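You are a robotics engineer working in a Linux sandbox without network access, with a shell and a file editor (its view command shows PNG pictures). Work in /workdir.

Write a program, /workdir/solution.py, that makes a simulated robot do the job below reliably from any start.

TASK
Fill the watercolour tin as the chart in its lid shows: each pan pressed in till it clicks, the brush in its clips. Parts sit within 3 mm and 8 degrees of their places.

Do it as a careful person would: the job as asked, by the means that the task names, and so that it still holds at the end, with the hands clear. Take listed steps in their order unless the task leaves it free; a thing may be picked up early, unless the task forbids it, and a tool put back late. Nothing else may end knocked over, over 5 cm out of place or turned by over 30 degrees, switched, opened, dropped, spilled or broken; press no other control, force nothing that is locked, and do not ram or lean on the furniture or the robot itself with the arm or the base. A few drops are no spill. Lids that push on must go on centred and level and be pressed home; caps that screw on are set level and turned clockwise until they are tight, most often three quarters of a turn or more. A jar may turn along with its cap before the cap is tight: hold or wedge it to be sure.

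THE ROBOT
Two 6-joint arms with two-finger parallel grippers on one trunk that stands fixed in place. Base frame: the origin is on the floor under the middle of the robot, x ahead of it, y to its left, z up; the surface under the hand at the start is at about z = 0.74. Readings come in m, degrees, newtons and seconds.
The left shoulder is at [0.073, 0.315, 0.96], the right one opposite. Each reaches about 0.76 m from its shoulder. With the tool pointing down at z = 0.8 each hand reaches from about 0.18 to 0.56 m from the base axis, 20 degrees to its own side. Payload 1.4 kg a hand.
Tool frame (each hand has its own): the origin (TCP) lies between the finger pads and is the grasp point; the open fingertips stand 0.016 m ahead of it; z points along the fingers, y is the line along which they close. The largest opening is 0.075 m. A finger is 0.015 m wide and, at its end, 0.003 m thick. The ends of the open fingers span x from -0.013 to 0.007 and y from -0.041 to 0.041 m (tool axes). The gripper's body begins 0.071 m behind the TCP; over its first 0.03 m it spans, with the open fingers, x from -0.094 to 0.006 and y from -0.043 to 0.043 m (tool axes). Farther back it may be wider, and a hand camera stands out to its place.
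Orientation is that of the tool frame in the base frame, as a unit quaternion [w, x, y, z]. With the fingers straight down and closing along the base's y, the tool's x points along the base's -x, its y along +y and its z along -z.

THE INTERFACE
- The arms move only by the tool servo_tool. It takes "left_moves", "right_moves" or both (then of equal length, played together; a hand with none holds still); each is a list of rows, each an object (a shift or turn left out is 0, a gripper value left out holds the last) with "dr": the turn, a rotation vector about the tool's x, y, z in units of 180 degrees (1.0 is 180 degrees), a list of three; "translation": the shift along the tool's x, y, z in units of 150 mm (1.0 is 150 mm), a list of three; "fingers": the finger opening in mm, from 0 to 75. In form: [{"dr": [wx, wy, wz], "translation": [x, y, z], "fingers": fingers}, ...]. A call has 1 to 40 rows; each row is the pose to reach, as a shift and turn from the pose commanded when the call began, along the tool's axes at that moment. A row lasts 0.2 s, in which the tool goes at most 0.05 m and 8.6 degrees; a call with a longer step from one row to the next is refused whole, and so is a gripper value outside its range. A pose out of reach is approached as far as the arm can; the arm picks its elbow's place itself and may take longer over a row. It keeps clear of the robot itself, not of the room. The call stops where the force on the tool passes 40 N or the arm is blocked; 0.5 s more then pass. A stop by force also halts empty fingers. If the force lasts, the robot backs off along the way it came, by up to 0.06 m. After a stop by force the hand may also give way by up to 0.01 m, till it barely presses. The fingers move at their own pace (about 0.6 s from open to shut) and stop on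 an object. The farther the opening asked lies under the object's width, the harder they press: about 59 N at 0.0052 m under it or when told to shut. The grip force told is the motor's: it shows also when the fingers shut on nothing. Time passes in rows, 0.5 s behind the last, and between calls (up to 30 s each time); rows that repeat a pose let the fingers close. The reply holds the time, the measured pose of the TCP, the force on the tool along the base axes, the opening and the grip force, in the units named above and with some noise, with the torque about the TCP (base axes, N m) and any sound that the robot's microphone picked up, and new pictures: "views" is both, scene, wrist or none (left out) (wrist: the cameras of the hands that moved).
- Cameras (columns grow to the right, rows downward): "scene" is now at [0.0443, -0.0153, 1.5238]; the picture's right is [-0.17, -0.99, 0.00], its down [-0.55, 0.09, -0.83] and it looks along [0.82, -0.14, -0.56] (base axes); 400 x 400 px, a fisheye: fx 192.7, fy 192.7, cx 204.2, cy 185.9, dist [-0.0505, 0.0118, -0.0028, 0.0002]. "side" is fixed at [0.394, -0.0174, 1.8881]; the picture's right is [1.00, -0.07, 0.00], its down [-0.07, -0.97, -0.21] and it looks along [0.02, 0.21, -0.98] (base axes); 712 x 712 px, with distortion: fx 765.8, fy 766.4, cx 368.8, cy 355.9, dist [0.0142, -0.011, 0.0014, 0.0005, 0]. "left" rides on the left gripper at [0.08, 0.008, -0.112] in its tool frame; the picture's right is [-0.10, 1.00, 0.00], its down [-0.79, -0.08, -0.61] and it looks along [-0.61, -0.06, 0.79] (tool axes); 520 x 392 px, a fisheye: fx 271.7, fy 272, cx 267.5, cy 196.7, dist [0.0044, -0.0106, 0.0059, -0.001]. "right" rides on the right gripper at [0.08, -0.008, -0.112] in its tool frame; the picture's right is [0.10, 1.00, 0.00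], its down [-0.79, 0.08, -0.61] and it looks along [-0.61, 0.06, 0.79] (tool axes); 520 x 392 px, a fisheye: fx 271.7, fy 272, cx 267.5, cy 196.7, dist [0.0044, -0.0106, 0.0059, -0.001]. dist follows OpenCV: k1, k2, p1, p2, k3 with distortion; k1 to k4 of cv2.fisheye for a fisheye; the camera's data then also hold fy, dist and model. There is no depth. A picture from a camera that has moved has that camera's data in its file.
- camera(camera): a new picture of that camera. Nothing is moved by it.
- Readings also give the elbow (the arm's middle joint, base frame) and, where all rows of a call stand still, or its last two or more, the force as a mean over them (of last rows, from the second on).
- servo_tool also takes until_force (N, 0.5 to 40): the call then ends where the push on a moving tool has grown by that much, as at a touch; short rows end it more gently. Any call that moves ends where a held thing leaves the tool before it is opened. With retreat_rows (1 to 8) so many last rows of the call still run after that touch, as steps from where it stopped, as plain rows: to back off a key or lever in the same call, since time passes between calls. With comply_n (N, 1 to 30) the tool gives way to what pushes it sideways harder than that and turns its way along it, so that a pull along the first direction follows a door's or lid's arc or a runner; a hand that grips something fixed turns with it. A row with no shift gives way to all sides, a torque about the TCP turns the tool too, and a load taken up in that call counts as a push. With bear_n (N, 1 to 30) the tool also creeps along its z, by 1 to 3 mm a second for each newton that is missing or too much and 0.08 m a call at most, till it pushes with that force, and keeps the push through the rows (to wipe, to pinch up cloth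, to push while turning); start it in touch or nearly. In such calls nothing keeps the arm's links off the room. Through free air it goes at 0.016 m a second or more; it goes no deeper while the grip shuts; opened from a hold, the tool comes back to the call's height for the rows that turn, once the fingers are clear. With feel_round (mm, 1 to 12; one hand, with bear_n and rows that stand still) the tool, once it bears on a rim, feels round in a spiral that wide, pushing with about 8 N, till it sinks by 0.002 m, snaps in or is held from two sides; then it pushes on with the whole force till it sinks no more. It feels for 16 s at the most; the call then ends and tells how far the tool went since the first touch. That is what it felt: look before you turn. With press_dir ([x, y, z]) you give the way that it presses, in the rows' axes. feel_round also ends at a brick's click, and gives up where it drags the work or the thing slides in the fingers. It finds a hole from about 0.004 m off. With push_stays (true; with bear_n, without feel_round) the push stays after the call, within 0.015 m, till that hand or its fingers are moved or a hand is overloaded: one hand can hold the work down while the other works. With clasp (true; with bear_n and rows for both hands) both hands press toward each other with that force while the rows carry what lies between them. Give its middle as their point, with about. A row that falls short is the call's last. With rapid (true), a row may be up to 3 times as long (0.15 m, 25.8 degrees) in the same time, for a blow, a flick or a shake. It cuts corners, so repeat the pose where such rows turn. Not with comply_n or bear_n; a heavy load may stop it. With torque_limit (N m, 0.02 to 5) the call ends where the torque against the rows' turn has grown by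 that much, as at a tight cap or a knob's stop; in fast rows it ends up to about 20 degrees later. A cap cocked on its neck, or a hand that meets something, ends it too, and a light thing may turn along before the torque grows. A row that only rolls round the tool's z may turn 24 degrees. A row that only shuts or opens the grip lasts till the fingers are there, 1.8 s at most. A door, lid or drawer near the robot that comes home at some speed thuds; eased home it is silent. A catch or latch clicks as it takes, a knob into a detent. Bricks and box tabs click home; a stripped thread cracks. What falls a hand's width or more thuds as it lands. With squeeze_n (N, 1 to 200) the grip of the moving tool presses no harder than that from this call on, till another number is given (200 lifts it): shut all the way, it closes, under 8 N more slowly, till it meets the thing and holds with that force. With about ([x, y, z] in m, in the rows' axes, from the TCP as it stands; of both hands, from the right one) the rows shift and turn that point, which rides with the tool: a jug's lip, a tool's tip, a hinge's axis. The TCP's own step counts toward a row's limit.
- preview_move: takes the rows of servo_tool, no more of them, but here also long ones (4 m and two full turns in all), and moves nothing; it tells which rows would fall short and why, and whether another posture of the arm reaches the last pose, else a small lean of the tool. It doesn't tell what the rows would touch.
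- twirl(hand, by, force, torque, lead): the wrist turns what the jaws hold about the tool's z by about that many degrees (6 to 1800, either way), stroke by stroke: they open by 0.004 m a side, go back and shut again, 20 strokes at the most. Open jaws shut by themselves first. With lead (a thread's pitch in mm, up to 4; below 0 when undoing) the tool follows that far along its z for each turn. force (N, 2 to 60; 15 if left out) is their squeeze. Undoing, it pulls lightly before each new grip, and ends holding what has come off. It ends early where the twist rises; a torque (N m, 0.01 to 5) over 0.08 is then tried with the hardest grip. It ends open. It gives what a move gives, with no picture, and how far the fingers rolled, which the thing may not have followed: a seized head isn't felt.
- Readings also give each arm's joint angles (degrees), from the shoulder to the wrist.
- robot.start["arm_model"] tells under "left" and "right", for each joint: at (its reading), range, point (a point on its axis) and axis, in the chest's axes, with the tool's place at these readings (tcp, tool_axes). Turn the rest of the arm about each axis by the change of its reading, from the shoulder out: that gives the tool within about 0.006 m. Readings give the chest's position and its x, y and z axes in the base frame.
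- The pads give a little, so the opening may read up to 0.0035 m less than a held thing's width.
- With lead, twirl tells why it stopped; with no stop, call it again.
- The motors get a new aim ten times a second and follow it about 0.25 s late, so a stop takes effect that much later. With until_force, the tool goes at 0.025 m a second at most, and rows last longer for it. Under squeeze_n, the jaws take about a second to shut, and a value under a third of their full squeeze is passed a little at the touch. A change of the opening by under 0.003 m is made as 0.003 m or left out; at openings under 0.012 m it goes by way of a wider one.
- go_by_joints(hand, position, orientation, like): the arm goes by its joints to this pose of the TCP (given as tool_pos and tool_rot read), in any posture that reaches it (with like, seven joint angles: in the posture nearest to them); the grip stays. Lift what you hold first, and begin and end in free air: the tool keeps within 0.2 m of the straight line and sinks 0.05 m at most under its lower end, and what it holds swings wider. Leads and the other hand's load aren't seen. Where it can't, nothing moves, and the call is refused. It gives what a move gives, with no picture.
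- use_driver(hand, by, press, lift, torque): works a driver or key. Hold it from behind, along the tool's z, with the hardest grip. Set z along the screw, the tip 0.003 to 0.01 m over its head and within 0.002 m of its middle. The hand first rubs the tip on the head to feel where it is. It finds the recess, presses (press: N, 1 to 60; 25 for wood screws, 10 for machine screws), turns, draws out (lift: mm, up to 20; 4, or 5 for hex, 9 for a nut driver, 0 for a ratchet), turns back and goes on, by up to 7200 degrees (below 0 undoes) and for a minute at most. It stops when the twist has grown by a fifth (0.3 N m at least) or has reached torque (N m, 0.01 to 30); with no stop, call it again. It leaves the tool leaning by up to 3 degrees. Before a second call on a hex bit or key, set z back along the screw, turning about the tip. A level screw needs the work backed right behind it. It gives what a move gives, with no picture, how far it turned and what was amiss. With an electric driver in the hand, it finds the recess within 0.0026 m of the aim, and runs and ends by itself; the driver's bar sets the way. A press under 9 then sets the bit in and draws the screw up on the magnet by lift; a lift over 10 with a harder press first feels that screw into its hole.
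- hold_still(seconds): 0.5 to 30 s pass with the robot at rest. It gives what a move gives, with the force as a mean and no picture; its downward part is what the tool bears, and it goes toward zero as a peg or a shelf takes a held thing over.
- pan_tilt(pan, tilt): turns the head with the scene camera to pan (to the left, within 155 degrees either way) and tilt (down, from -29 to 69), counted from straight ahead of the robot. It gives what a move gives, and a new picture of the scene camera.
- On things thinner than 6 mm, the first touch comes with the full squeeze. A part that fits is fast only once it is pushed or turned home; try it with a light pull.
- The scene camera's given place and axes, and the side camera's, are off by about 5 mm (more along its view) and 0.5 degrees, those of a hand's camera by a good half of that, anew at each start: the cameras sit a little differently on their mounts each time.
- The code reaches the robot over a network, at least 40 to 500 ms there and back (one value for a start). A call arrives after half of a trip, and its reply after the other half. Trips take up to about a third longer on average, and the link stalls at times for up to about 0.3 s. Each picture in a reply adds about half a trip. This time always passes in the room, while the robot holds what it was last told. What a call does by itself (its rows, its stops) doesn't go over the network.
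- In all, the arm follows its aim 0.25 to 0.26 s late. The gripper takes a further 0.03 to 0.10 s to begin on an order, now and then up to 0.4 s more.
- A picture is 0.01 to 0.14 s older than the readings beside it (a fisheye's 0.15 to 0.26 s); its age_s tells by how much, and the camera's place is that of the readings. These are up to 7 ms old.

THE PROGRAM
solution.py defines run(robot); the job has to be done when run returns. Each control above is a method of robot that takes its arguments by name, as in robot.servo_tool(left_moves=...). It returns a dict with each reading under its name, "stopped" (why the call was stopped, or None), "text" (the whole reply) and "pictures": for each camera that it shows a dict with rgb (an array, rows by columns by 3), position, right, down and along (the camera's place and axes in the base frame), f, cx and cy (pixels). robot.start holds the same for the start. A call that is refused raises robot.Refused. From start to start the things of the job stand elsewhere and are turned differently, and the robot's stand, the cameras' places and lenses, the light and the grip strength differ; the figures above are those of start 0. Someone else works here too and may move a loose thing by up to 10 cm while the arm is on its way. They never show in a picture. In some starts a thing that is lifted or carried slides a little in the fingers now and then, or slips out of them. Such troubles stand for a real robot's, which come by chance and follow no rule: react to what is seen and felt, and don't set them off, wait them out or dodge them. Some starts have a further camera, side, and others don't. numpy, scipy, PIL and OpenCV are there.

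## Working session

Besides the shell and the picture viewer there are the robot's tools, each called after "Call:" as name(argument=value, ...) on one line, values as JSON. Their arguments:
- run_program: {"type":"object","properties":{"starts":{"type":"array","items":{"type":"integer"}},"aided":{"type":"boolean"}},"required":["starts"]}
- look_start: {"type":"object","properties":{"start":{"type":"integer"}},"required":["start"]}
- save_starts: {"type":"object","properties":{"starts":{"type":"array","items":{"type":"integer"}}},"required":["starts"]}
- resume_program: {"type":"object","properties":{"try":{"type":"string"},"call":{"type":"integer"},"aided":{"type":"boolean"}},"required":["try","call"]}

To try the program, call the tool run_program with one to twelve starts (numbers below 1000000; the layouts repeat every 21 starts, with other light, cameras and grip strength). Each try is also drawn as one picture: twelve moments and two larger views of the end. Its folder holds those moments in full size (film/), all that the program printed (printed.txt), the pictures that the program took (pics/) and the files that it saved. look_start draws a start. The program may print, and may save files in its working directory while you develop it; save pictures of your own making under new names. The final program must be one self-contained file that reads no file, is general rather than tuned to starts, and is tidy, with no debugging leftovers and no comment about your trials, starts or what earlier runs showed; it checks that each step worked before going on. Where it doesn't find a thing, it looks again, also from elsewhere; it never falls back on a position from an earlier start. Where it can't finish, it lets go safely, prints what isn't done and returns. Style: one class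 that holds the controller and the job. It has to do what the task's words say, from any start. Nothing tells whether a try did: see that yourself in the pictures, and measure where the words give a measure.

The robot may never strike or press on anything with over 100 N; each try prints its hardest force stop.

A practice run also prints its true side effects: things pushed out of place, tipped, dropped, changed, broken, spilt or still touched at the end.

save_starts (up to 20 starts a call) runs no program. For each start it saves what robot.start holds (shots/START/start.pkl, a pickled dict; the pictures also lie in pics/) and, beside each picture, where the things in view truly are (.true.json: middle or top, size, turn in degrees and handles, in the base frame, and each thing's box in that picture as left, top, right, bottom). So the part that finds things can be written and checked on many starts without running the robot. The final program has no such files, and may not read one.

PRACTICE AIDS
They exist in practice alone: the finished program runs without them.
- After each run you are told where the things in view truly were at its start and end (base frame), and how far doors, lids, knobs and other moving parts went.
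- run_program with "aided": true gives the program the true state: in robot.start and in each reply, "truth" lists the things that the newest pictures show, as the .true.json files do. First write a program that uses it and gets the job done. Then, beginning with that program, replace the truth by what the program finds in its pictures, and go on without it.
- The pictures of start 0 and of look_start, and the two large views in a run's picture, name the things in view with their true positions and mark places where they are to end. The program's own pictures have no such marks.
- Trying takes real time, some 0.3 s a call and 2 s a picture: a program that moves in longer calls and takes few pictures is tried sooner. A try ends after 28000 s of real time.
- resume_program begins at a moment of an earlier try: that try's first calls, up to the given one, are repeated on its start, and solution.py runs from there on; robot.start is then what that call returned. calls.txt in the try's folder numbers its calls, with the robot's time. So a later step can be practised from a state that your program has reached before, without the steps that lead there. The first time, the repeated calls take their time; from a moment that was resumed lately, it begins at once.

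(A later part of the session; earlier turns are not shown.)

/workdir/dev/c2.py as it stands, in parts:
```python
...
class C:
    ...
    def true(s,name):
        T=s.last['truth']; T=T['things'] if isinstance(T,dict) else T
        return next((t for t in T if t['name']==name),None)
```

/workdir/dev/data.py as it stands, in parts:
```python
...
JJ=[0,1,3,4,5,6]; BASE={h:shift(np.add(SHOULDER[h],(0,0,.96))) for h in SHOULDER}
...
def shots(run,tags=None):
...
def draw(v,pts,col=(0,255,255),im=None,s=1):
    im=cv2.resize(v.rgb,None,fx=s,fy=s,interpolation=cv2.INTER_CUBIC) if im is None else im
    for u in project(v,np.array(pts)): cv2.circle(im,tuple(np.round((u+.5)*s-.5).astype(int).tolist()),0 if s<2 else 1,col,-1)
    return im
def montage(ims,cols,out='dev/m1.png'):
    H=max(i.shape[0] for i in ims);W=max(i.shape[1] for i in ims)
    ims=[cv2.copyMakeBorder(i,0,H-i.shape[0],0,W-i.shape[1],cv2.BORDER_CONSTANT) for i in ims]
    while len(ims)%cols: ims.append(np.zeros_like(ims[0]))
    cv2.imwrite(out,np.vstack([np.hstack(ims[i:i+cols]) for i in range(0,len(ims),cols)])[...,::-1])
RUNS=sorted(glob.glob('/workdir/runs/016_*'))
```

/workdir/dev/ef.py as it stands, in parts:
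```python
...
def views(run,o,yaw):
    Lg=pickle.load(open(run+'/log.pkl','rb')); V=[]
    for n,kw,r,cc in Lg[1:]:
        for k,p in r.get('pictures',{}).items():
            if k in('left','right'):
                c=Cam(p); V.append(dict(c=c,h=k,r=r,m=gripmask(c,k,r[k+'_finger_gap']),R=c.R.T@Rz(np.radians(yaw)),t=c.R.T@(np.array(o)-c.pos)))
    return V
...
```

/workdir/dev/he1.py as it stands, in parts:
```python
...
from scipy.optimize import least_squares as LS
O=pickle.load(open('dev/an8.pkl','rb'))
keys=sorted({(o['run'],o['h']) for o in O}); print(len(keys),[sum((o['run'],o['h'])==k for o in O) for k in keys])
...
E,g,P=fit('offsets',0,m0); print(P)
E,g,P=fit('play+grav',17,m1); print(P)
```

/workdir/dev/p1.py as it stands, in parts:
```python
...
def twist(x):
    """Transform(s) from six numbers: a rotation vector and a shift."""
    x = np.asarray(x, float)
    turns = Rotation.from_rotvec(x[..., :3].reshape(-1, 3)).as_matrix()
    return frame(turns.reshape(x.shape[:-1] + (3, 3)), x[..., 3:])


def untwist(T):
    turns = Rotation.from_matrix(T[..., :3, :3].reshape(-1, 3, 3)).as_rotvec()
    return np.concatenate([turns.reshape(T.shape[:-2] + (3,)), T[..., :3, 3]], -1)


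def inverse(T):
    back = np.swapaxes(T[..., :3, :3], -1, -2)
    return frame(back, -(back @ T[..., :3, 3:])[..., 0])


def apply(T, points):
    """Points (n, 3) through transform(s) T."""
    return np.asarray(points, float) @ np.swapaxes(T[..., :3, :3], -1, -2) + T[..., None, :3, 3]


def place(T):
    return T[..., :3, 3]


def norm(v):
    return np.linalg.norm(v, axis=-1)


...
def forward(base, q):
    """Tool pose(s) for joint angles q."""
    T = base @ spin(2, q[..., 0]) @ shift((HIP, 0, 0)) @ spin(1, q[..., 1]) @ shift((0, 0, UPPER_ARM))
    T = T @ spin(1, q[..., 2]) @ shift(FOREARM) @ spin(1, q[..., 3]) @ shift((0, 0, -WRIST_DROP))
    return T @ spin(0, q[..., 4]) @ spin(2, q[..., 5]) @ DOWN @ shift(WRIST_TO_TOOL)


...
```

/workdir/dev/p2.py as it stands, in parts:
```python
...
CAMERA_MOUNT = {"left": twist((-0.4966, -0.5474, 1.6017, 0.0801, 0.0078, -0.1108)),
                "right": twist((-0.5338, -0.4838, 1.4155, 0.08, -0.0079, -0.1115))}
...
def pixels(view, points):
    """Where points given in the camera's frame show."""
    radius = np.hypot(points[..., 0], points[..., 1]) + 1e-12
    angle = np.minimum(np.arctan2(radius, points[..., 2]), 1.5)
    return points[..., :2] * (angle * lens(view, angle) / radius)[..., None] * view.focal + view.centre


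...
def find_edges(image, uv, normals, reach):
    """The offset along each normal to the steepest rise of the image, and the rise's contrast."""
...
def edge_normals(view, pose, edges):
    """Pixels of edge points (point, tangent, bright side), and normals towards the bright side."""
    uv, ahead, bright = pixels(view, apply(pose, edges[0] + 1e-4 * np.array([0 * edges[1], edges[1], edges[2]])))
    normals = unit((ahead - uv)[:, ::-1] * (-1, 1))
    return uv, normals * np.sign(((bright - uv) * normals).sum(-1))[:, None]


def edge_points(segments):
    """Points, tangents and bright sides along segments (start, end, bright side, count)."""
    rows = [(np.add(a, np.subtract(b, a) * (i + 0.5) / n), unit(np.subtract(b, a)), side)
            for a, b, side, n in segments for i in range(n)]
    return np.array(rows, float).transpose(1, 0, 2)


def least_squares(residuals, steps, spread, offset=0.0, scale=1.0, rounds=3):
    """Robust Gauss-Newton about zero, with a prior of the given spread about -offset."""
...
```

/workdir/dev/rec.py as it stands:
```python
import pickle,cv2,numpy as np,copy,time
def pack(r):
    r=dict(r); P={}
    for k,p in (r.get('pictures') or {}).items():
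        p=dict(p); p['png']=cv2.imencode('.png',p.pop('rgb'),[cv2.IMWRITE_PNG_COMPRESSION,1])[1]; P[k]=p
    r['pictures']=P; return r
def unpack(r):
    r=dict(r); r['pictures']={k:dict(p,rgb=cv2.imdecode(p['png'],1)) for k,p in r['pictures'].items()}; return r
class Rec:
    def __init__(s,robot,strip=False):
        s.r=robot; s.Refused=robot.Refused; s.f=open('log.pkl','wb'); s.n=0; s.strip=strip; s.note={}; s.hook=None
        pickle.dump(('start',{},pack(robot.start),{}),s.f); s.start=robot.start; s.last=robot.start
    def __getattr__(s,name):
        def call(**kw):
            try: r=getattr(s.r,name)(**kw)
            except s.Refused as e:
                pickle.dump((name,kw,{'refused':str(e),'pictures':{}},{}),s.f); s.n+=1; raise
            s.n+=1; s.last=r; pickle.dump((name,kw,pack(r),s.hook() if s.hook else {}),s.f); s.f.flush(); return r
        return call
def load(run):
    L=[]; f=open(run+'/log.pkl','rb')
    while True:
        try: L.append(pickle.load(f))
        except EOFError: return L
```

View /workdir/dev/m1.png

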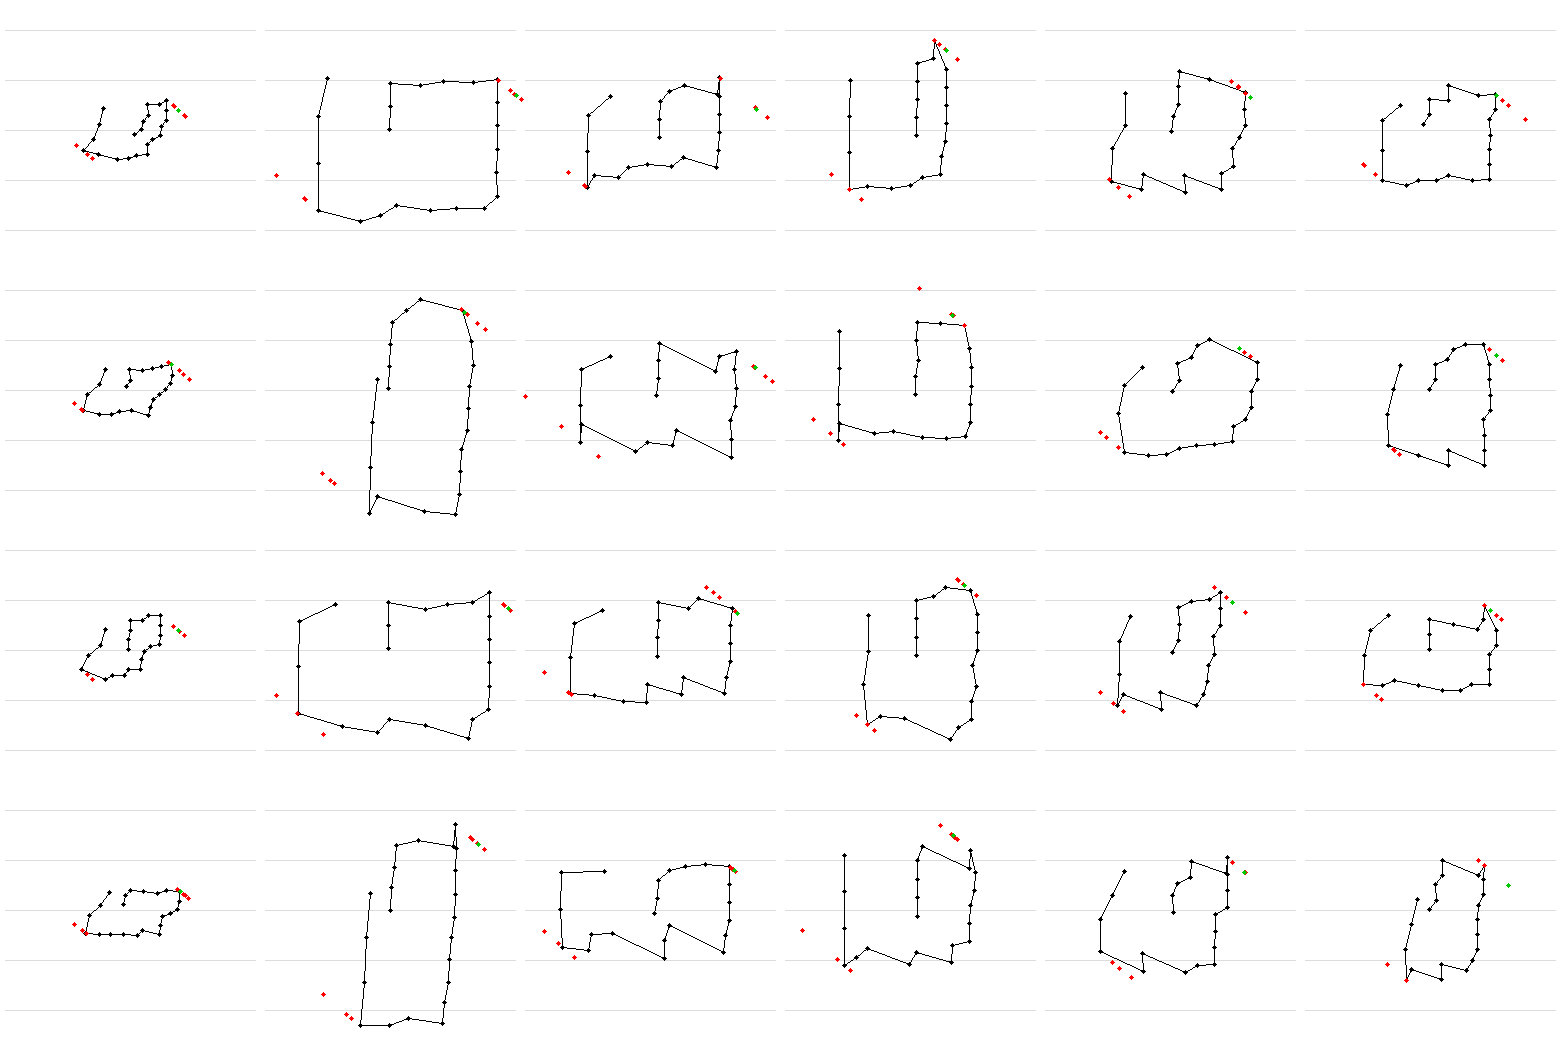

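```bash
cd /workdir; cat dev/fing.py | head -40; cat > dev/v2.py <<'EOF'
from data import *
ims=[]
for run in RUNS[2:4]:
    V=shots(run,('finger',))
    for v in V[:3] if run==RUNS[2] else V[3:]:
        im=cv2.resize((255*(v.rgb/255.)**.6).astype(np.uint8),None,fx=4,fy=4,interpolation=cv2.INTER_CUBIC)
        T=forward(BASE[v.h],v.q)
        for s in(-1,1):
            pts=[(x,s*(v.gap/2+y),z) for z in np.arange(.016,-.04,-.004) for x,y in((.0065,0),(.0065,np.interp(-z,(-.016,.01,.058),(.0025,.0075,.028))),(z-.02,0))]
            draw(v,apply(T,pts),im=im,s=4)
        ims.append(im[140*4:300*4,250*4:400*4] if v.gap>.03 else im[140*4:300*4,190*4:340*4]); print(v.h,v.gap)
montage(ims,3)
EOF
python3 dev/v2.py
```

```text
import sys; sys.path.insert(0,'dev')
from ef import *
L=pickle.load(open('runs/006_start5/log.pkl','rb'))
ims=[]
for i in (16,17):
    r=L[i][2]; c=Cam(r['pictures']['right']); p=np.array(r['left_tool_pos']);R=q2R(r['left_tool_rot'])
    x,z=np.meshgrid(np.arange(-.07,.03,.00015),np.arange(.035,-.075,-.00015))
    a=c.sample(np.stack([x,0*x-.015,z],-1)@R.T+p); a=(255*(a/255)**.6).astype(np.uint8)
    grid(a,-70,35,1/.15,range(-60,30,10),range(-70,35,10)); ims.append(a)
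# own camera, rectified on the plane x=+6mm
Rc=np.array([[-.1,1,0],[-.79,-.08,-.61],[-.61,-.06,.79]]).T
r=L[4][2]; c=Cam(r['pictures']['left']); p=np.array(r['left_tool_pos']);R=q2R(r['left_tool_rot'])
print(r['left_finger_gap'],(c.pos-p)@R,R.T@c.R)
y,z=np.meshgrid(np.arange(-.055,.055,.00015),np.arange(.035,-.075,-.00015))
a=c.sample(np.stack([0*y+.006,y,z],-1)@R.T+p); a=(255*(a/255)**.6).astype(np.uint8)
grid(a,-55,35,1/.15,range(-50,55,10),range(-70,35,10)); ims.append(a)
cv2.imwrite('dev/t.png',np.hstack(ims)[...,::-1])
left 0.0749
left 0.02
left 0.045
right 0.075
right 0.0201
right 0.045
```

View /workdir/dev/m1.png

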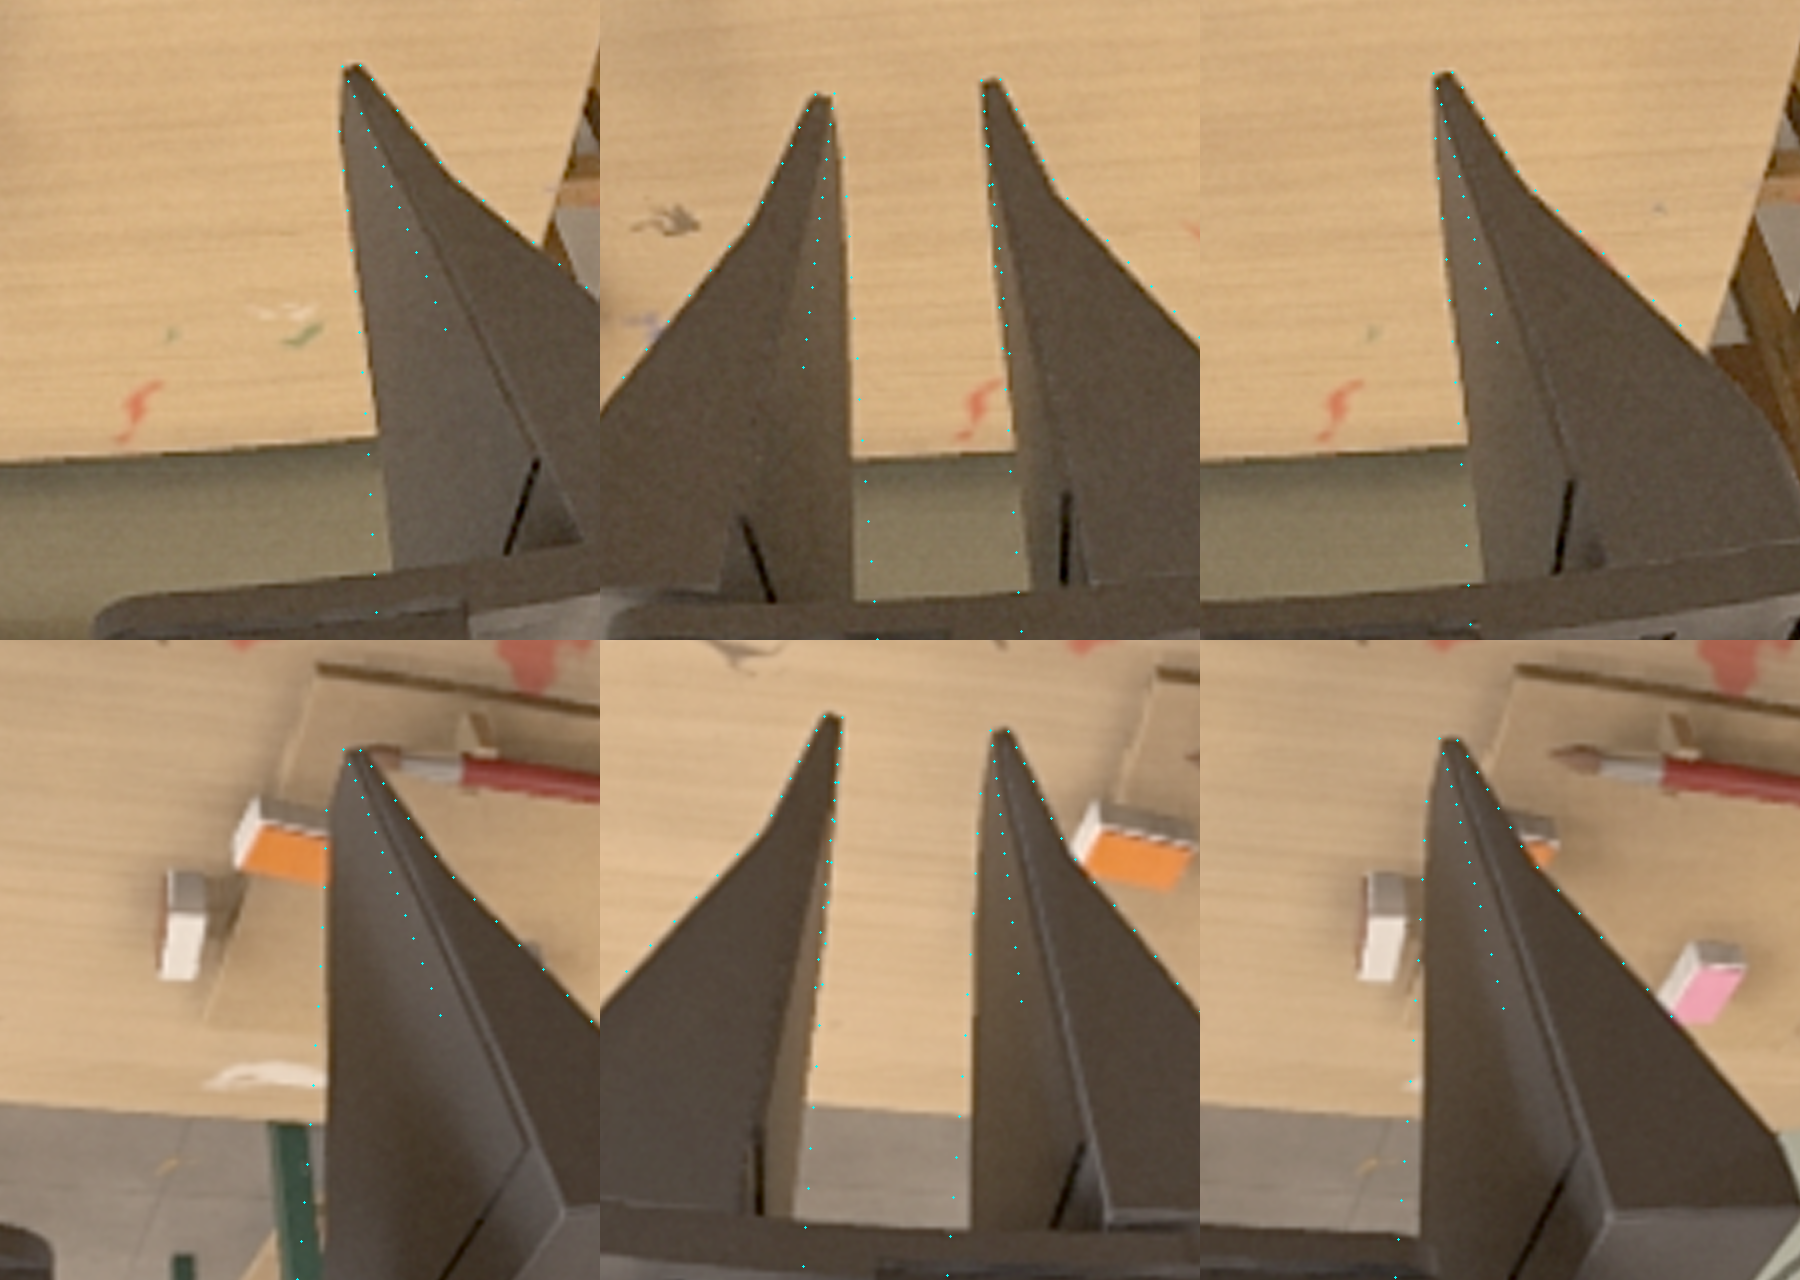

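```bash
cd /workdir; cat > dev/fb1.py <<'EOF'
from data import *
import glob,pickle
G=[]
for run in RUNS:
    V=shots(run,('finger','survey','close'))
    for h in BASE:
        G.append([v for v in V if v.h==h][:7])
for g_ in G:
    for v in g_: v.img=cv2.GaussianBlur(v.light.mean(2),(0,0),.7)
# params mm: tip thickness, knee z, knee thick, thick at -40, inner flat x, inner x at z=-10, inner x at -30, inner y at -30, outer x at -40
g0=np.array([2.5,-10,7.5,20.3,-4,-30,-50,0,6.5,0])
def edges(gap,g):
    t,zk,tk,t4,xf,x1,x3,y3,xo,y1=g*1e-3; seg=[]
    for s in(-1,1):
        P=lambda x,y,z:(x,s*(gap/2+y),z)
        seg+=[(P(.0065,t*.3,.016),P(.0065,t*.7,.016),(0,0,1),2),(P(.0065,t,.016),P(.0065,tk,zk),(0,s,0),8),(P(.0065,tk,zk),P(xo,t4,-.04),(0,s,0),8),
              (P(.0065,0,.016),P(xf,0,.016),(0,-s,0),2),(P(xf,0,.016),P(x1,y1,-.01),(0,-s,0),8),(P(x1,y1,-.01),P(x3,y3,-.03),(0,-s,0),5)]
    return edge_points(seg)
M=[inverse(CAMERA_MOUNT[g_[0].h]) for g_ in G]; g=g0.copy(); X=np.zeros((len(G),6))
for it,reach in enumerate((4,3,2,2,1.5,1.5,1.5,1.5)):
    n=len(g); H=np.zeros((n+6*len(G),)*2); b=np.zeros(len(H)); R=[]
    for k,g_ in enumerate(G):
        rr=[]
        for v in g_:
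            pose=lambda x:twist(x*np.r_[[DEG]*3,[1e-3]*3])@M[k]
            uv,nr=edge_normals(v,pose(X[k]),edges(v.gap,g)); off,c=find_edges(v.img,uv,nr,reach); ok=c>.2
            f=lambda x,g:(((pixels(v,apply(pose(x),edges(v.gap,g)[0]))-uv)*nr).sum(-1)-off)[ok]
            r=f(X[k],g); J=np.stack([(f(X[k],g+e*.01)-r)/.01 for e in np.eye(n)]+[(f(X[k]+e*.01,g)-r)/.01 for e in np.eye(6)],1)
            w=1/((reach/5)**2+r**2); idx=np.r_[np.arange(n),n+6*k+np.arange(6)]
            H[np.ix_(idx,idx)]+=J.T@(J*w[:,None]); b[idx]-=J.T@(r*w); rr+=list(r)
        R.append(np.median(np.abs(rr)))
    pr=np.r_[np.full(n,1/3.**2),np.tile(1/np.array([.3,.3,.3,2,2,3])**2,len(G))]
    x=np.linalg.solve(H+np.diag(pr),b-pr*np.r_[g-g0,X.ravel()]); g+=x[:n]; X+=x[n:].reshape(-1,6)
print(g); 
for k in range(len(G)):
    T=twist(X[k]*np.r_[[DEG]*3,[1e-3]*3])@M[k]; tip=np.array([[.0065,0,.016]])
    print(G[k][0].run[-2:],G[k][0].h[0],X[k],'res %.2f'%R[k],'tip err (tool mm)',(apply(inverse(M[k])@T,tip)-tip)[0]*1e3)
EOF
time python3 dev/fb1.py
```

```text
[  2.89 -11.17   7.71  19.49  -6.62 -27.27 -46.7    2.07   6.75   0.48]
27 l [ 0.11 -0.32  0.37  0.7   1.09  0.19] res 0.10 tip err (tool mm) [-0.73 -0.07 -0.38]
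27 r [ 0.01  0.1   0.28 -0.78  0.17 -1.1 ] res 0.11 tip err (tool mm) [ 0.51 -0.49 -0.96]
28 l [ 0.08 -0.28 -0.06 -0.22  2.49  4.84] res 0.11 tip err (tool mm) [-4.64 -1.41  2.4 ]
28 r [ 0.19  0.14 -0.02  0.58  1.77 -1.37] res 0.12 tip err (tool mm) [-0.04  0.94 -1.92]
30 l [-0.17 -0.06 -0.08 -0.21 -0.38 -0.91] res 0.11 tip err (tool mm) [ 0.51 -0.33 -0.72]
30 r [-0.02 -0.05  0.07 -0.61  0.47 -0.33] res 0.11 tip err (tool mm) [-0.29 -0.7  -0.58]
34 l [-0.18  0.41 -0.12 -2.12  0.74 -1.53] res 0.11 tip err (tool mm) [ 0.07 -1.12 -1.89]
34 r [-0.19 -0.12 -0.07  0.45 -0.77 -1.2 ] res 0.11 tip err (tool mm) [ 0.93  0.03 -0.72]
36 l [-0.06 -0.3   0.12 -1.44 -0.15  2.56] res 0.11 tip err (tool mm) [-1.37 -2.31  2.03]
36 r [-0.24  0.05 -0.13  1.44  2.45  4.11] res 0.09 tip err (tool mm) [-4.81  2.01  1.45]
37 l [-0.15  0.1  -0.23  2.17 -0.47  0.77] res 0.10 tip err (tool mm) [-0.66  2.29  0.7 ]
37 r [-0.11 -0.26  0.17  1.32 -1.12  4.1 ] res 0.09 tip err (tool mm) [-1.79  0.88  3.79]
real	0m11.434s
user	0m10.839s
sys	0m0.756s
```

```bash
cd /workdir; cat >> dev/p2.py <<'EOF'


# ---------------------------------------------------------------- the fingers

def finger_edges(gap):
    """The fingers' outline as their own camera sees it (tool frame)."""
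    segments = []
    for s in (-1, 1):
        outer, inner = np.array([[(6.5, 2.9, 16), (6.5, 7.7, -11.2), (6.8, 19.5, -40)],
                                 [(-6.6, 0, 16), (-27.3, 0.5, -10), (-46.7, 2.1, -30)]]) * (1e-3, s * 1e-3, 1e-3)
        tip = np.array([(0.0065, s * 0.0009, 0.016), (0.0065, s * 0.002, 0.016)])
        for line, side, count in ((outer, (0, s, 0), 8), (inner, (0, -s, 0), 6), (tip, (0, 0, 1), 3)):
            line = line + (0, s * gap / 2, 0)
            segments += [(a, b, side, count) for a, b in zip(line, line[1:])]
    return edge_points(segments)


def fit_mount(views, nominal):
    """Where the camera sits on the hand, from views of the fingers at different openings; and the share that fits."""
    images = [cv2.GaussianBlur(view.light.mean(2), (0, 0), 0.7) for view in views]
    start = pose = inverse(nominal)
    for reach in (7, 5, 3, 2, 1.5, 1.5):
        found = []
        for view, image in zip(views, images):
            edges = finger_edges(view.gap)
            uv, normals = edge_normals(view, pose, edges)
            offset, contrast = find_edges(image, uv, normals, reach)
            found.append((edges[0], uv + offset[:, None] * normals, normals, contrast > 0.2))
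        points, uv, normals, clear = map(np.concatenate, zip(*found))

        def residuals(x):
            return ((pixels(views[0], apply(twist(x) @ pose, points)) - uv) * normals).sum(-1)[..., clear]

        x, _ = least_squares(residuals, [1e-4] * 3 + [1e-5] * 3, [0.005] * 3 + [0.002, 0.002, 0.003],
                             untwist(pose @ inverse(start)), reach / 5)
        share = (np.abs(residuals(x)) < 0.4).sum() / len(points)
        pose = twist(x) @ pose
    return inverse(pose), share
EOF
cat > dev/t1.py <<'EOF'
from data import *
M={}
for run in RUNS:
    V=shots(run,('finger',))
    for h in BASE:
        vs=[v for v in V if v.h==h]; m,sh=fit_mount(vs[:2],CAMERA_MOUNT[h]); tip=np.array([[.0065,0,.016]])
        print(run[-2:],h[0],'%.2f'%sh,(apply(CAMERA_MOUNT[h]@inverse(m),tip)-tip)[0]*1e3); M[run,h]=m
pickle.dump(M,open('dev/mounts.pkl','wb'))
EOF
python3 dev/t1.py
```

```text
27 l 0.87 [-0.74 -0.11 -0.33]
27 r 0.94 [ 0.71 -0.55 -1.3 ]
28 l 0.87 [-4.56 -1.43  2.31]
28 r 0.94 [-0.22  0.95 -1.53]
30 l 0.89 [ 0.65 -0.33 -0.97]
30 r 0.90 [-0.31 -0.69 -0.58]
34 l 0.89 [ 0.03 -1.15 -1.68]
34 r 0.93 [ 0.9   0.01 -0.65]
36 l 0.90 [-1.28 -2.29  1.87]
36 r 0.95 [-4.78  2.01  1.45]
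37 l 0.87 [-0.63  2.28  0.7 ]
37 r 0.96 [-1.84  0.87  3.87]
```

```bash
cd /workdir; cat > dev/he2.py <<'EOF'
from data import *
O=pickle.load(open('dev/an8.pkl','rb')); M=pickle.load(open('dev/mounts.pkl','rb'))
keys=sorted({(o['run'],o['h']) for o in O}); K=np.array([keys.index((o['run'],o['h'])) for o in O])
Q=np.array([o['q'] for o in O]); B=np.array([BASE[o['h']] for o in O]); MM=np.array([M[o['run'],o['h']] for o in O]); REL=np.array([o['rel'] for o in O]); TIN=np.array([o['tin'] for o in O])
LAG=np.array([o['lag'] for o in O]); S=np.clip(LAG/DEG/np.array([.4,1.3,.8,1,.8,.8]),-1,1)
W=np.array([np.linalg.inv(np.linalg.cholesky(np.linalg.inv(o['S'])+np.diag([.2*DEG]*3+[.0006]*3)**2)) for o in O])
def fit(name,ng,psd,model,show=False):
    psd=np.array(psd,float); n=len(psd)
    def res(x):
        tool=model(x[:ng],x[ng:].reshape(-1,n)[K]); return (W@untwist(inverse(REL)@inverse(tool@MM)@TIN)[...,None])[...,0]
    x=np.zeros(ng+n*len(keys)); pr=np.r_[np.full(ng,10.),np.tile(psd,len(keys))]**-2
    for it in range(6):
        r=res(x); w=np.repeat(1/(1+(r**2).sum(1)/12),6); J=np.stack([(res(x+e*.01)-r).ravel()/.01 for e in np.eye(len(x))],1)
        x-=np.linalg.solve(J.T@(J*w[:,None])+np.diag(pr),J.T@(w*r.ravel())+pr*x)
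    r=res(x); mod=model(x[:ng],x[ng:].reshape(-1,n)[K]); true=TIN@inverse(REL)@inverse(MM)
    E=np.c_[untwist(true@inverse(mod))[:,:3]/DEG,(place(true)-place(mod))*1e3]
    print(name,'cost %.0f + %.0f'%((12*np.log1p((r**2).sum(1)/12)).sum(),(pr*x*x).sum()),'rms',E.std(0),'med',np.median(abs(E),0),'\n g',x[:ng],'\n psd',x[ng:].reshape(-1,n).std(0))
    if show:
        print(x[ng:].reshape(-1,n))
        for i in np.argsort(-norm(r))[:10]: print(O[i]['run'][-2:],O[i]['h'][0],O[i]['i'],O[i]['tag'],O[i]['count'],'%.2f'%O[i]['share'],'%.1f'%norm(r[i]),E[i])
    return x[:ng],x[ng:].reshape(-1,n)
G=np.c_[np.sin(Q[:,1]),np.cos(Q[:,1]+Q[:,2]-.24),np.sin(Q[:,1:4].sum(1)),np.sin(Q[:,4])]
fit('offs',0,[1.3]*6,lambda g,p:forward(B,Q+p*DEG))
fit('play',6,[1.3]*6,lambda g,p:forward(B,Q+(p+g*S)*DEG))
def grav(g): return np.c_[0*G[:,0],g[...,0]*G[:,0]+g[...,1]*G[:,1],g[...,2]*G[:,1],g[...,3]*G[:,2],g[...,4]*G[:,3],0*G[:,0]]
fit('play+grav',11,[1.3]*6,lambda g,p:forward(B,Q+(p+g[:6]*S+grav(g[6:]))*DEG))
fit('play+scale',6,[1.3]*6+[1]*6,lambda g,p:forward(B,Q+(p[:,:6]+g[:6]*S+p[:,6:]*Q)*DEG))
fit('play+base',6,[1.3]*6+[.5,.5,3,3,3],lambda g,p:forward(B@twist(np.c_[p[:,6:8]*DEG,0*p[:,0],p[:,8:]*1e-3]),Q+(p[:,:6]+g[:6]*S)*DEG))
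fit('play+tool',6,[1.3]*6+[.5,.5,.5,1,1,1],lambda g,p:forward(B,Q+(p[:,:6]+g[:6]*S)*DEG)@twist(np.c_[p[:,6:9]*DEG,p[:,9:]*1e-3]))
g,P=fit('play',6,[1.3]*6,lambda g,p:forward(B,Q+(p+g*S)*DEG),True)
pickle.dump((g,dict(zip(keys,P))),open('dev/offs.pkl','wb'))
EOF
time python3 dev/he2.py
```

```text
offs cost 1479 + 105 rms [0.49 0.38 0.26 2.01 2.79 1.28] med [0.21 0.19 0.2  0.87 1.3  0.69] 
 g [] 
 psd [0.88 1.15 1.83 2.12 1.28 1.6 ]
play cost 1290 + 104 rms [0.48 0.34 0.21 1.88 2.73 1.28] med [0.21 0.2  0.14 0.85 1.06 0.74] 
 g [-0.18  0.   -0.   -0.16 -0.1  -0.1 ] 
 psd [0.87 1.15 1.82 2.11 1.27 1.59]
play+grav cost 1133 + 106 rms [0.46 0.36 0.22 1.67 2.7  1.4 ] med [0.21 0.18 0.15 0.68 1.03 0.71] 
 g [-0.18 -0.03 -0.01 -0.11 -0.1  -0.11  0.47  0.25 -0.37 -1.32 -0.01] 
 psd [0.86 1.18 1.85 2.09 1.26 1.6 ]
play+scale cost 752 + 150 rms [0.44 0.29 0.33 1.38 1.43 1.35] med [0.18 0.17 0.18 0.64 0.77 0.52] 
 g [-0.21 -0.06 -0.03 -0.1  -0.12 -0.19] 
 psd [0.71 1.39 2.09 2.32 1.27 1.51 0.85 0.36 0.4  0.43 0.34 0.54]
play+base cost 486 + 175 rms [0.36 0.23 0.15 0.83 1.05 1.08] med [0.12 0.12 0.09 0.46 0.55 0.42] 
 g [-0.2  -0.06 -0.03 -0.12 -0.15 -0.09] 
 psd [0.55 0.57 0.47 1.52 1.33 1.46 0.32 0.37 7.23 2.44 1.58]
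play+tool cost 1053 + 142 rms [0.47 0.32 0.2  1.41 2.34 1.29] med [0.19 0.15 0.14 0.63 0.84 0.62] 
 g [-0.18 -0.02 -0.02 -0.14 -0.08 -0.09] 
 psd [0.86 0.9  1.25 1.69 1.28 1.38 0.25 0.27 0.32 1.08 1.05 0.85]
play cost 1290 + 104 rms [0.48 0.34 0.21 1.88 2.73 1.28] med [0.21 0.2  0.14 0.85 1.06 0.74] 
 g [-0.18  0.   -0.   -0.16 -0.1  -0.1 ] 
 psd [0.87 1.15 1.82 2.11 1.27 1.59]
[[ 0.44  1.19 -2.07  2.77  0.12 -3.89]
 [ 0.91 -0.69  0.66 -1.33 -1.45 -2.5 ]
 [ 0.46 -2.29  3.64 -3.21 -1.72  1.67]
 [-1.34  0.77 -0.89  1.83  1.16 -1.22]
 [ 0.39  0.18 -0.46  0.67 -0.09 -0.1 ]
 [-1.46 -0.53  0.44  0.15  2.69 -1.26]
 [ 0.7   0.13  0.1   0.19 -0.88 -0.15]
 [-0.08  0.5  -0.94  1.06 -0.7   1.05]
 [ 1.52  2.33 -3.71  5.1  -1.08 -0.23]
 [ 0.51 -1.41  2.41 -2.27 -0.73 -2.15]
 [ 0.2   0.05 -0.38  0.78  0.49  1.22]
 [-0.95  0.18 -0.23  0.79  1.56  0.28]]
36 r 60 well 83 0.94 18.6 [-2.98 -1.17 -0.81  1.62 -3.2   3.5 ]
36 l 10 survey 177 0.87 13.7 [ 0.37  0.27  0.16  6.83 -7.2   3.36]
27 l 14 close 146 0.97 12.4 [-1.    0.38 -0.11  2.26 -4.63  0.93]
36 l 8 finger 182 0.83 11.5 [-0.4   0.42  0.1   3.22 -9.62 -3.61]
36 l 7 finger 179 0.82 11.1 [-0.33  0.43  0.1   3.1  -9.39 -2.89]
36 l 6 finger 174 0.83 11.1 [-0.34  0.48  0.09  3.2  -9.35 -2.81]
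28 r 42 close 87 0.91 10.6 [-0.09 -0.35  0.13  5.65  5.58  0.57]
36 l 18 tin 103 0.85 10.0 [ 0.84  0.12  0.26  4.5  -5.49  1.36]
36 l 22 tin 115 0.86 9.4 [ 0.71  0.79 -0.01 -1.3   3.15 -1.73]
28 r 37 finger 60 0.73 8.3 [ 0.2  -0.2   0.17  7.15  2.84 -0.24]
real	0m2.052s
user	0m3.924s
sys	0m0.044s
```

```bash
cd /workdir; cat > dev/t2.py <<'EOF'
from data import *
for run in RUNS:
    L=rec.load(run); s=L[0][2]
    print(run[-2:],s['chest position'],np.array(s['chest axes']).ravel(),L[-1][2]['chest position'])
    for h in BASE:
        q=np.radians((np.array(s[h+'_joint angles'])[JJ]-JOINT_ZERO)*JOINT_SIGN[h]); print('   ',h,(s[h+'_tool_pos']-place(forward(BASE[h],q)))*1e3, s['arm_model'][h]['joints'][0] if 'joints' in s['arm_model'][h] else s['arm_model'][h].keys())
    T={t['name']:t for t in s['truth']}; print('   ',T['watercolour tin'])
print(s.keys())
EOF
python3 dev/t2.py; sed -i 's/^g,P=fit.*/g,P=fit("play+base",6,[.6,.6,.6,1.5,1.5,1.5,.3,.3,8,8,2],lambda g,p:forward(B@twist(np.c_[p[:,6:8]*DEG,0*p[:,0],p[:,8:]*1e-3]),Q+(p[:,:6]+g[:6]*S)*DEG),True)/' dev/he2.py; python3 dev/he2.py | tail -25
```

```text
27 [0.0, -0.0, 0.9601] [1. 0. 0. 0. 1. 0. 0. 0. 1.] [0.0, -0.0, 0.9601]
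    left [-0.2   0.38 -0.25] dict_keys(['at', 'range', 'point', 'axis', 'slides', 'tcp', 'tool_axes'])
    right [-0.04  0.25 -0.01] dict_keys(['at', 'range', 'point', 'axis', 'slides', 'tcp', 'tool_axes'])
    {'name': 'watercolour tin', 'centre': [0.426, 0.117, 0.746], 'size': [0.206, 0.092, 0.013], 'yaw': -12.0, 'tilt': 0, 'foot_top_z': [0.74, 0.753]}
28 [0.0001, 0.0, 0.96] [1. 0. 0. 0. 1. 0. 0. 0. 1.] [0.0001, 0.0, 0.96]
    left [-0.06  0.34  0.3 ] dict_keys(['at', 'range', 'point', 'axis', 'slides', 'tcp', 'tool_axes'])
    right [ 0.08 -0.36 -0.2 ] dict_keys(['at', 'range', 'point', 'axis', 'slides', 'tcp', 'tool_axes'])
    {'name': 'watercolour tin', 'centre': [0.52, 0.076, 0.746], 'size': [0.206, 0.092, 0.013], 'yaw': 11.0, 'tilt': 0, 'foot_top_z': [0.74, 0.753]}
30 [0.0, -0.0, 0.96] [1. 0. 0. 0. 1. 0. 0. 0. 1.] [0.0, -0.0, 0.96]
    left [ 0.27  0.01 -0.16] dict_keys(['at', 'range', 'point', 'axis', 'slides', 'tcp', 'tool_axes'])
    right [-0.   -0.23  0.08] dict_keys(['at', 'range', 'point', 'axis', 'slides', 'tcp', 'tool_axes'])
    {'name': 'watercolour tin', 'centre': [0.432, -0.07, 0.746], 'size': [0.206, 0.092, 0.013], 'yaw': 96.0, 'tilt': 0, 'foot_top_z': [0.74, 0.753]}
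34 [0.0, 0.0002, 0.9602] [1. 0. 0. 0. 1. 0. 0. 0. 1.] [0.0, 0.0002, 0.9602]
    left [0.17 0.15 0.46] dict_keys(['at', 'range', 'point', 'axis', 'slides', 'tcp', 'tool_axes'])
    right [0.14 0.09 0.27] dict_keys(['at', 'range', 'point', 'axis', 'slides', 'tcp', 'tool_axes'])
    {'name': 'watercolour tin', 'centre': [0.498, -0.006, 0.746], 'size': [0.206, 0.092, 0.013], 'yaw': 43.0, 'tilt': 0, 'foot_top_z': [0.74, 0.753]}
36 [0.0001, -0.0, 0.9601] [1. 0. 0. 0. 1. 0. 0. 0. 1.] [0.0001, -0.0, 0.9601]
    left [0.07 0.33 0.05] dict_keys(['at', 'range', 'point', 'axis', 'slides', 'tcp', 'tool_axes'])
    right [ 0.25 -0.02  0.08] dict_keys(['at', 'range', 'point', 'axis', 'slides', 'tcp', 'tool_axes'])
    {'name': 'watercolour tin', 'centre': [0.51, 0.04, 0.746], 'size': [0.206, 0.092, 0.013], 'yaw': -178.0, 'tilt': 0, 'foot_top_z': [0.74, 0.753]}
37 [0.0001, -0.0001, 0.96] [1. 0. 0. 0. 1. 0. 0. 0. 1.] [0.0001, -0.0001, 0.96]
    left [ 0.14 -0.03 -0.15] dict_keys(['at', 'range', 'point', 'axis', 'slides', 'tcp', 'tool_axes'])
    right [ 0.48  0.22 -0.05] dict_keys(['at', 'range', 'point', 'axis', 'slides', 'tcp', 'tool_axes'])
    {'name': 'watercolour tin', 'centre': [0.512, 0.134, 0.746], 'size': [0.206, 0.092, 0.013], 'yaw': 16.0, 'tilt': 0, 'foot_top_z': [0.74, 0.753]}
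dict_keys(['stopped', 'text', 'time', 'left_tool_pos', 'left_tool_rot', 'left_contact_force', 'left_moment', 'left_finger_gap', 'left_finger_force', 'left_joint angles', 'left_elbow', 'right_tool_pos', 'right_tool_rot', 'right_contact_force', 'right_moment', 'right_finger_gap', 'right_finger_force', 'right_joint angles', 'right_elbow', 'chest position', 'chest axes', 'head pan, tilt', 'truth', 'pictures', 'arm_model'])
play+base cost 503 + 130 rms [0.38 0.23 0.15 0.84 1.04 1.1 ] med [0.13 0.11 0.08 0.42 0.54 0.4 ] 
 g [-0.2  -0.05 -0.03 -0.13 -0.15 -0.09] 
 psd [0.52 0.32 0.45 1.53 1.33 1.48 0.28 0.28 8.2  2.94 0.98]
[[ -0.33   0.26   1.03   1.48  -0.43  -3.15   0.12  -0.6   12.4    1.07   2.35]
 [ -0.2    0.05  -0.3   -1.5   -1.15  -1.69  -0.25  -0.19 -10.69   3.47   1.75]
 [  1.05  -0.1    0.38  -2.32  -1.62   1.11  -0.2   -0.01 -10.45  -0.36   1.94]
 [ -0.1    0.8    0.12   1.42   1.24  -2.28  -0.24  -0.63   8.84  -6.06   1.87]
 [ -0.2   -0.07   0.47   0.23  -0.66   0.47   0.5   -0.57   5.01   2.49   0.66]
 [ -1.08   0.28   0.64  -0.38   2.93  -1.56  -0.25  -0.59   0.6   -2.47   2.83]
 [  0.3    0.11   0.24   0.2   -0.91   0.19   0.01  -0.05   2.68   2.48  -0.05]
 [  0.36   0.11   0.92   0.44  -0.43   0.57  -0.51  -0.83   6.58   0.58   1.54]
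 [  0.45   0.87   0.52   3.68  -1.32   1.02   0.34  -0.76  16.81   0.85   2.5 ]
 [  0.3    0.14  -0.43  -1.53  -0.42  -2.14  -0.32  -0.06  -7.2   -4.75   0.24]
 [  0.05   0.16  -0.07   0.71   0.55   1.3   -0.14  -0.21   1.35   0.67  -0.15]
 [ -0.45   0.69  -0.2    0.53   1.86  -0.26  -0.29  -0.57   2.19  -3.7    1.93]]
36 r 60 well 83 0.94 17.1 [-3.24 -0.79 -0.69  2.89 -0.77  4.52]
36 l 10 survey 177 0.87 6.2 [ 0.35 -0.33 -0.06  2.59  0.71  2.96]
27 l 17 tin 127 0.91 5.2 [ 0.85 -0.74 -0.37 -2.28  1.59 -4.31]
36 l 23 well 108 0.70 5.2 [ 0.15 -0.04  0.34 -1.27  2.63 -0.48]
37 r 44 close 92 0.86 4.9 [ 0.41 -0.1   0.18  0.46  2.19 -0.27]
34 r 65 well 150 0.94 4.1 [-0.06  0.42 -0.1  -0.67 -1.81 -0.51]
28 l 17 tin 105 0.92 4.0 [-0.2  -0.34  0.1   1.16 -0.92 -0.88]
27 l 18 tin 241 1.00 3.9 [-0.28 -0.29  0.14 -0.23 -1.25 -0.95]
28 r 44 close 63 0.84 3.8 [ 0.33 -0.16 -0.32 -4.08  2.91 -2.56]
27 l 14 close 146 0.97 3.7 [-0.55  0.24 -0.09  0.16  0.3  -0.08]
```

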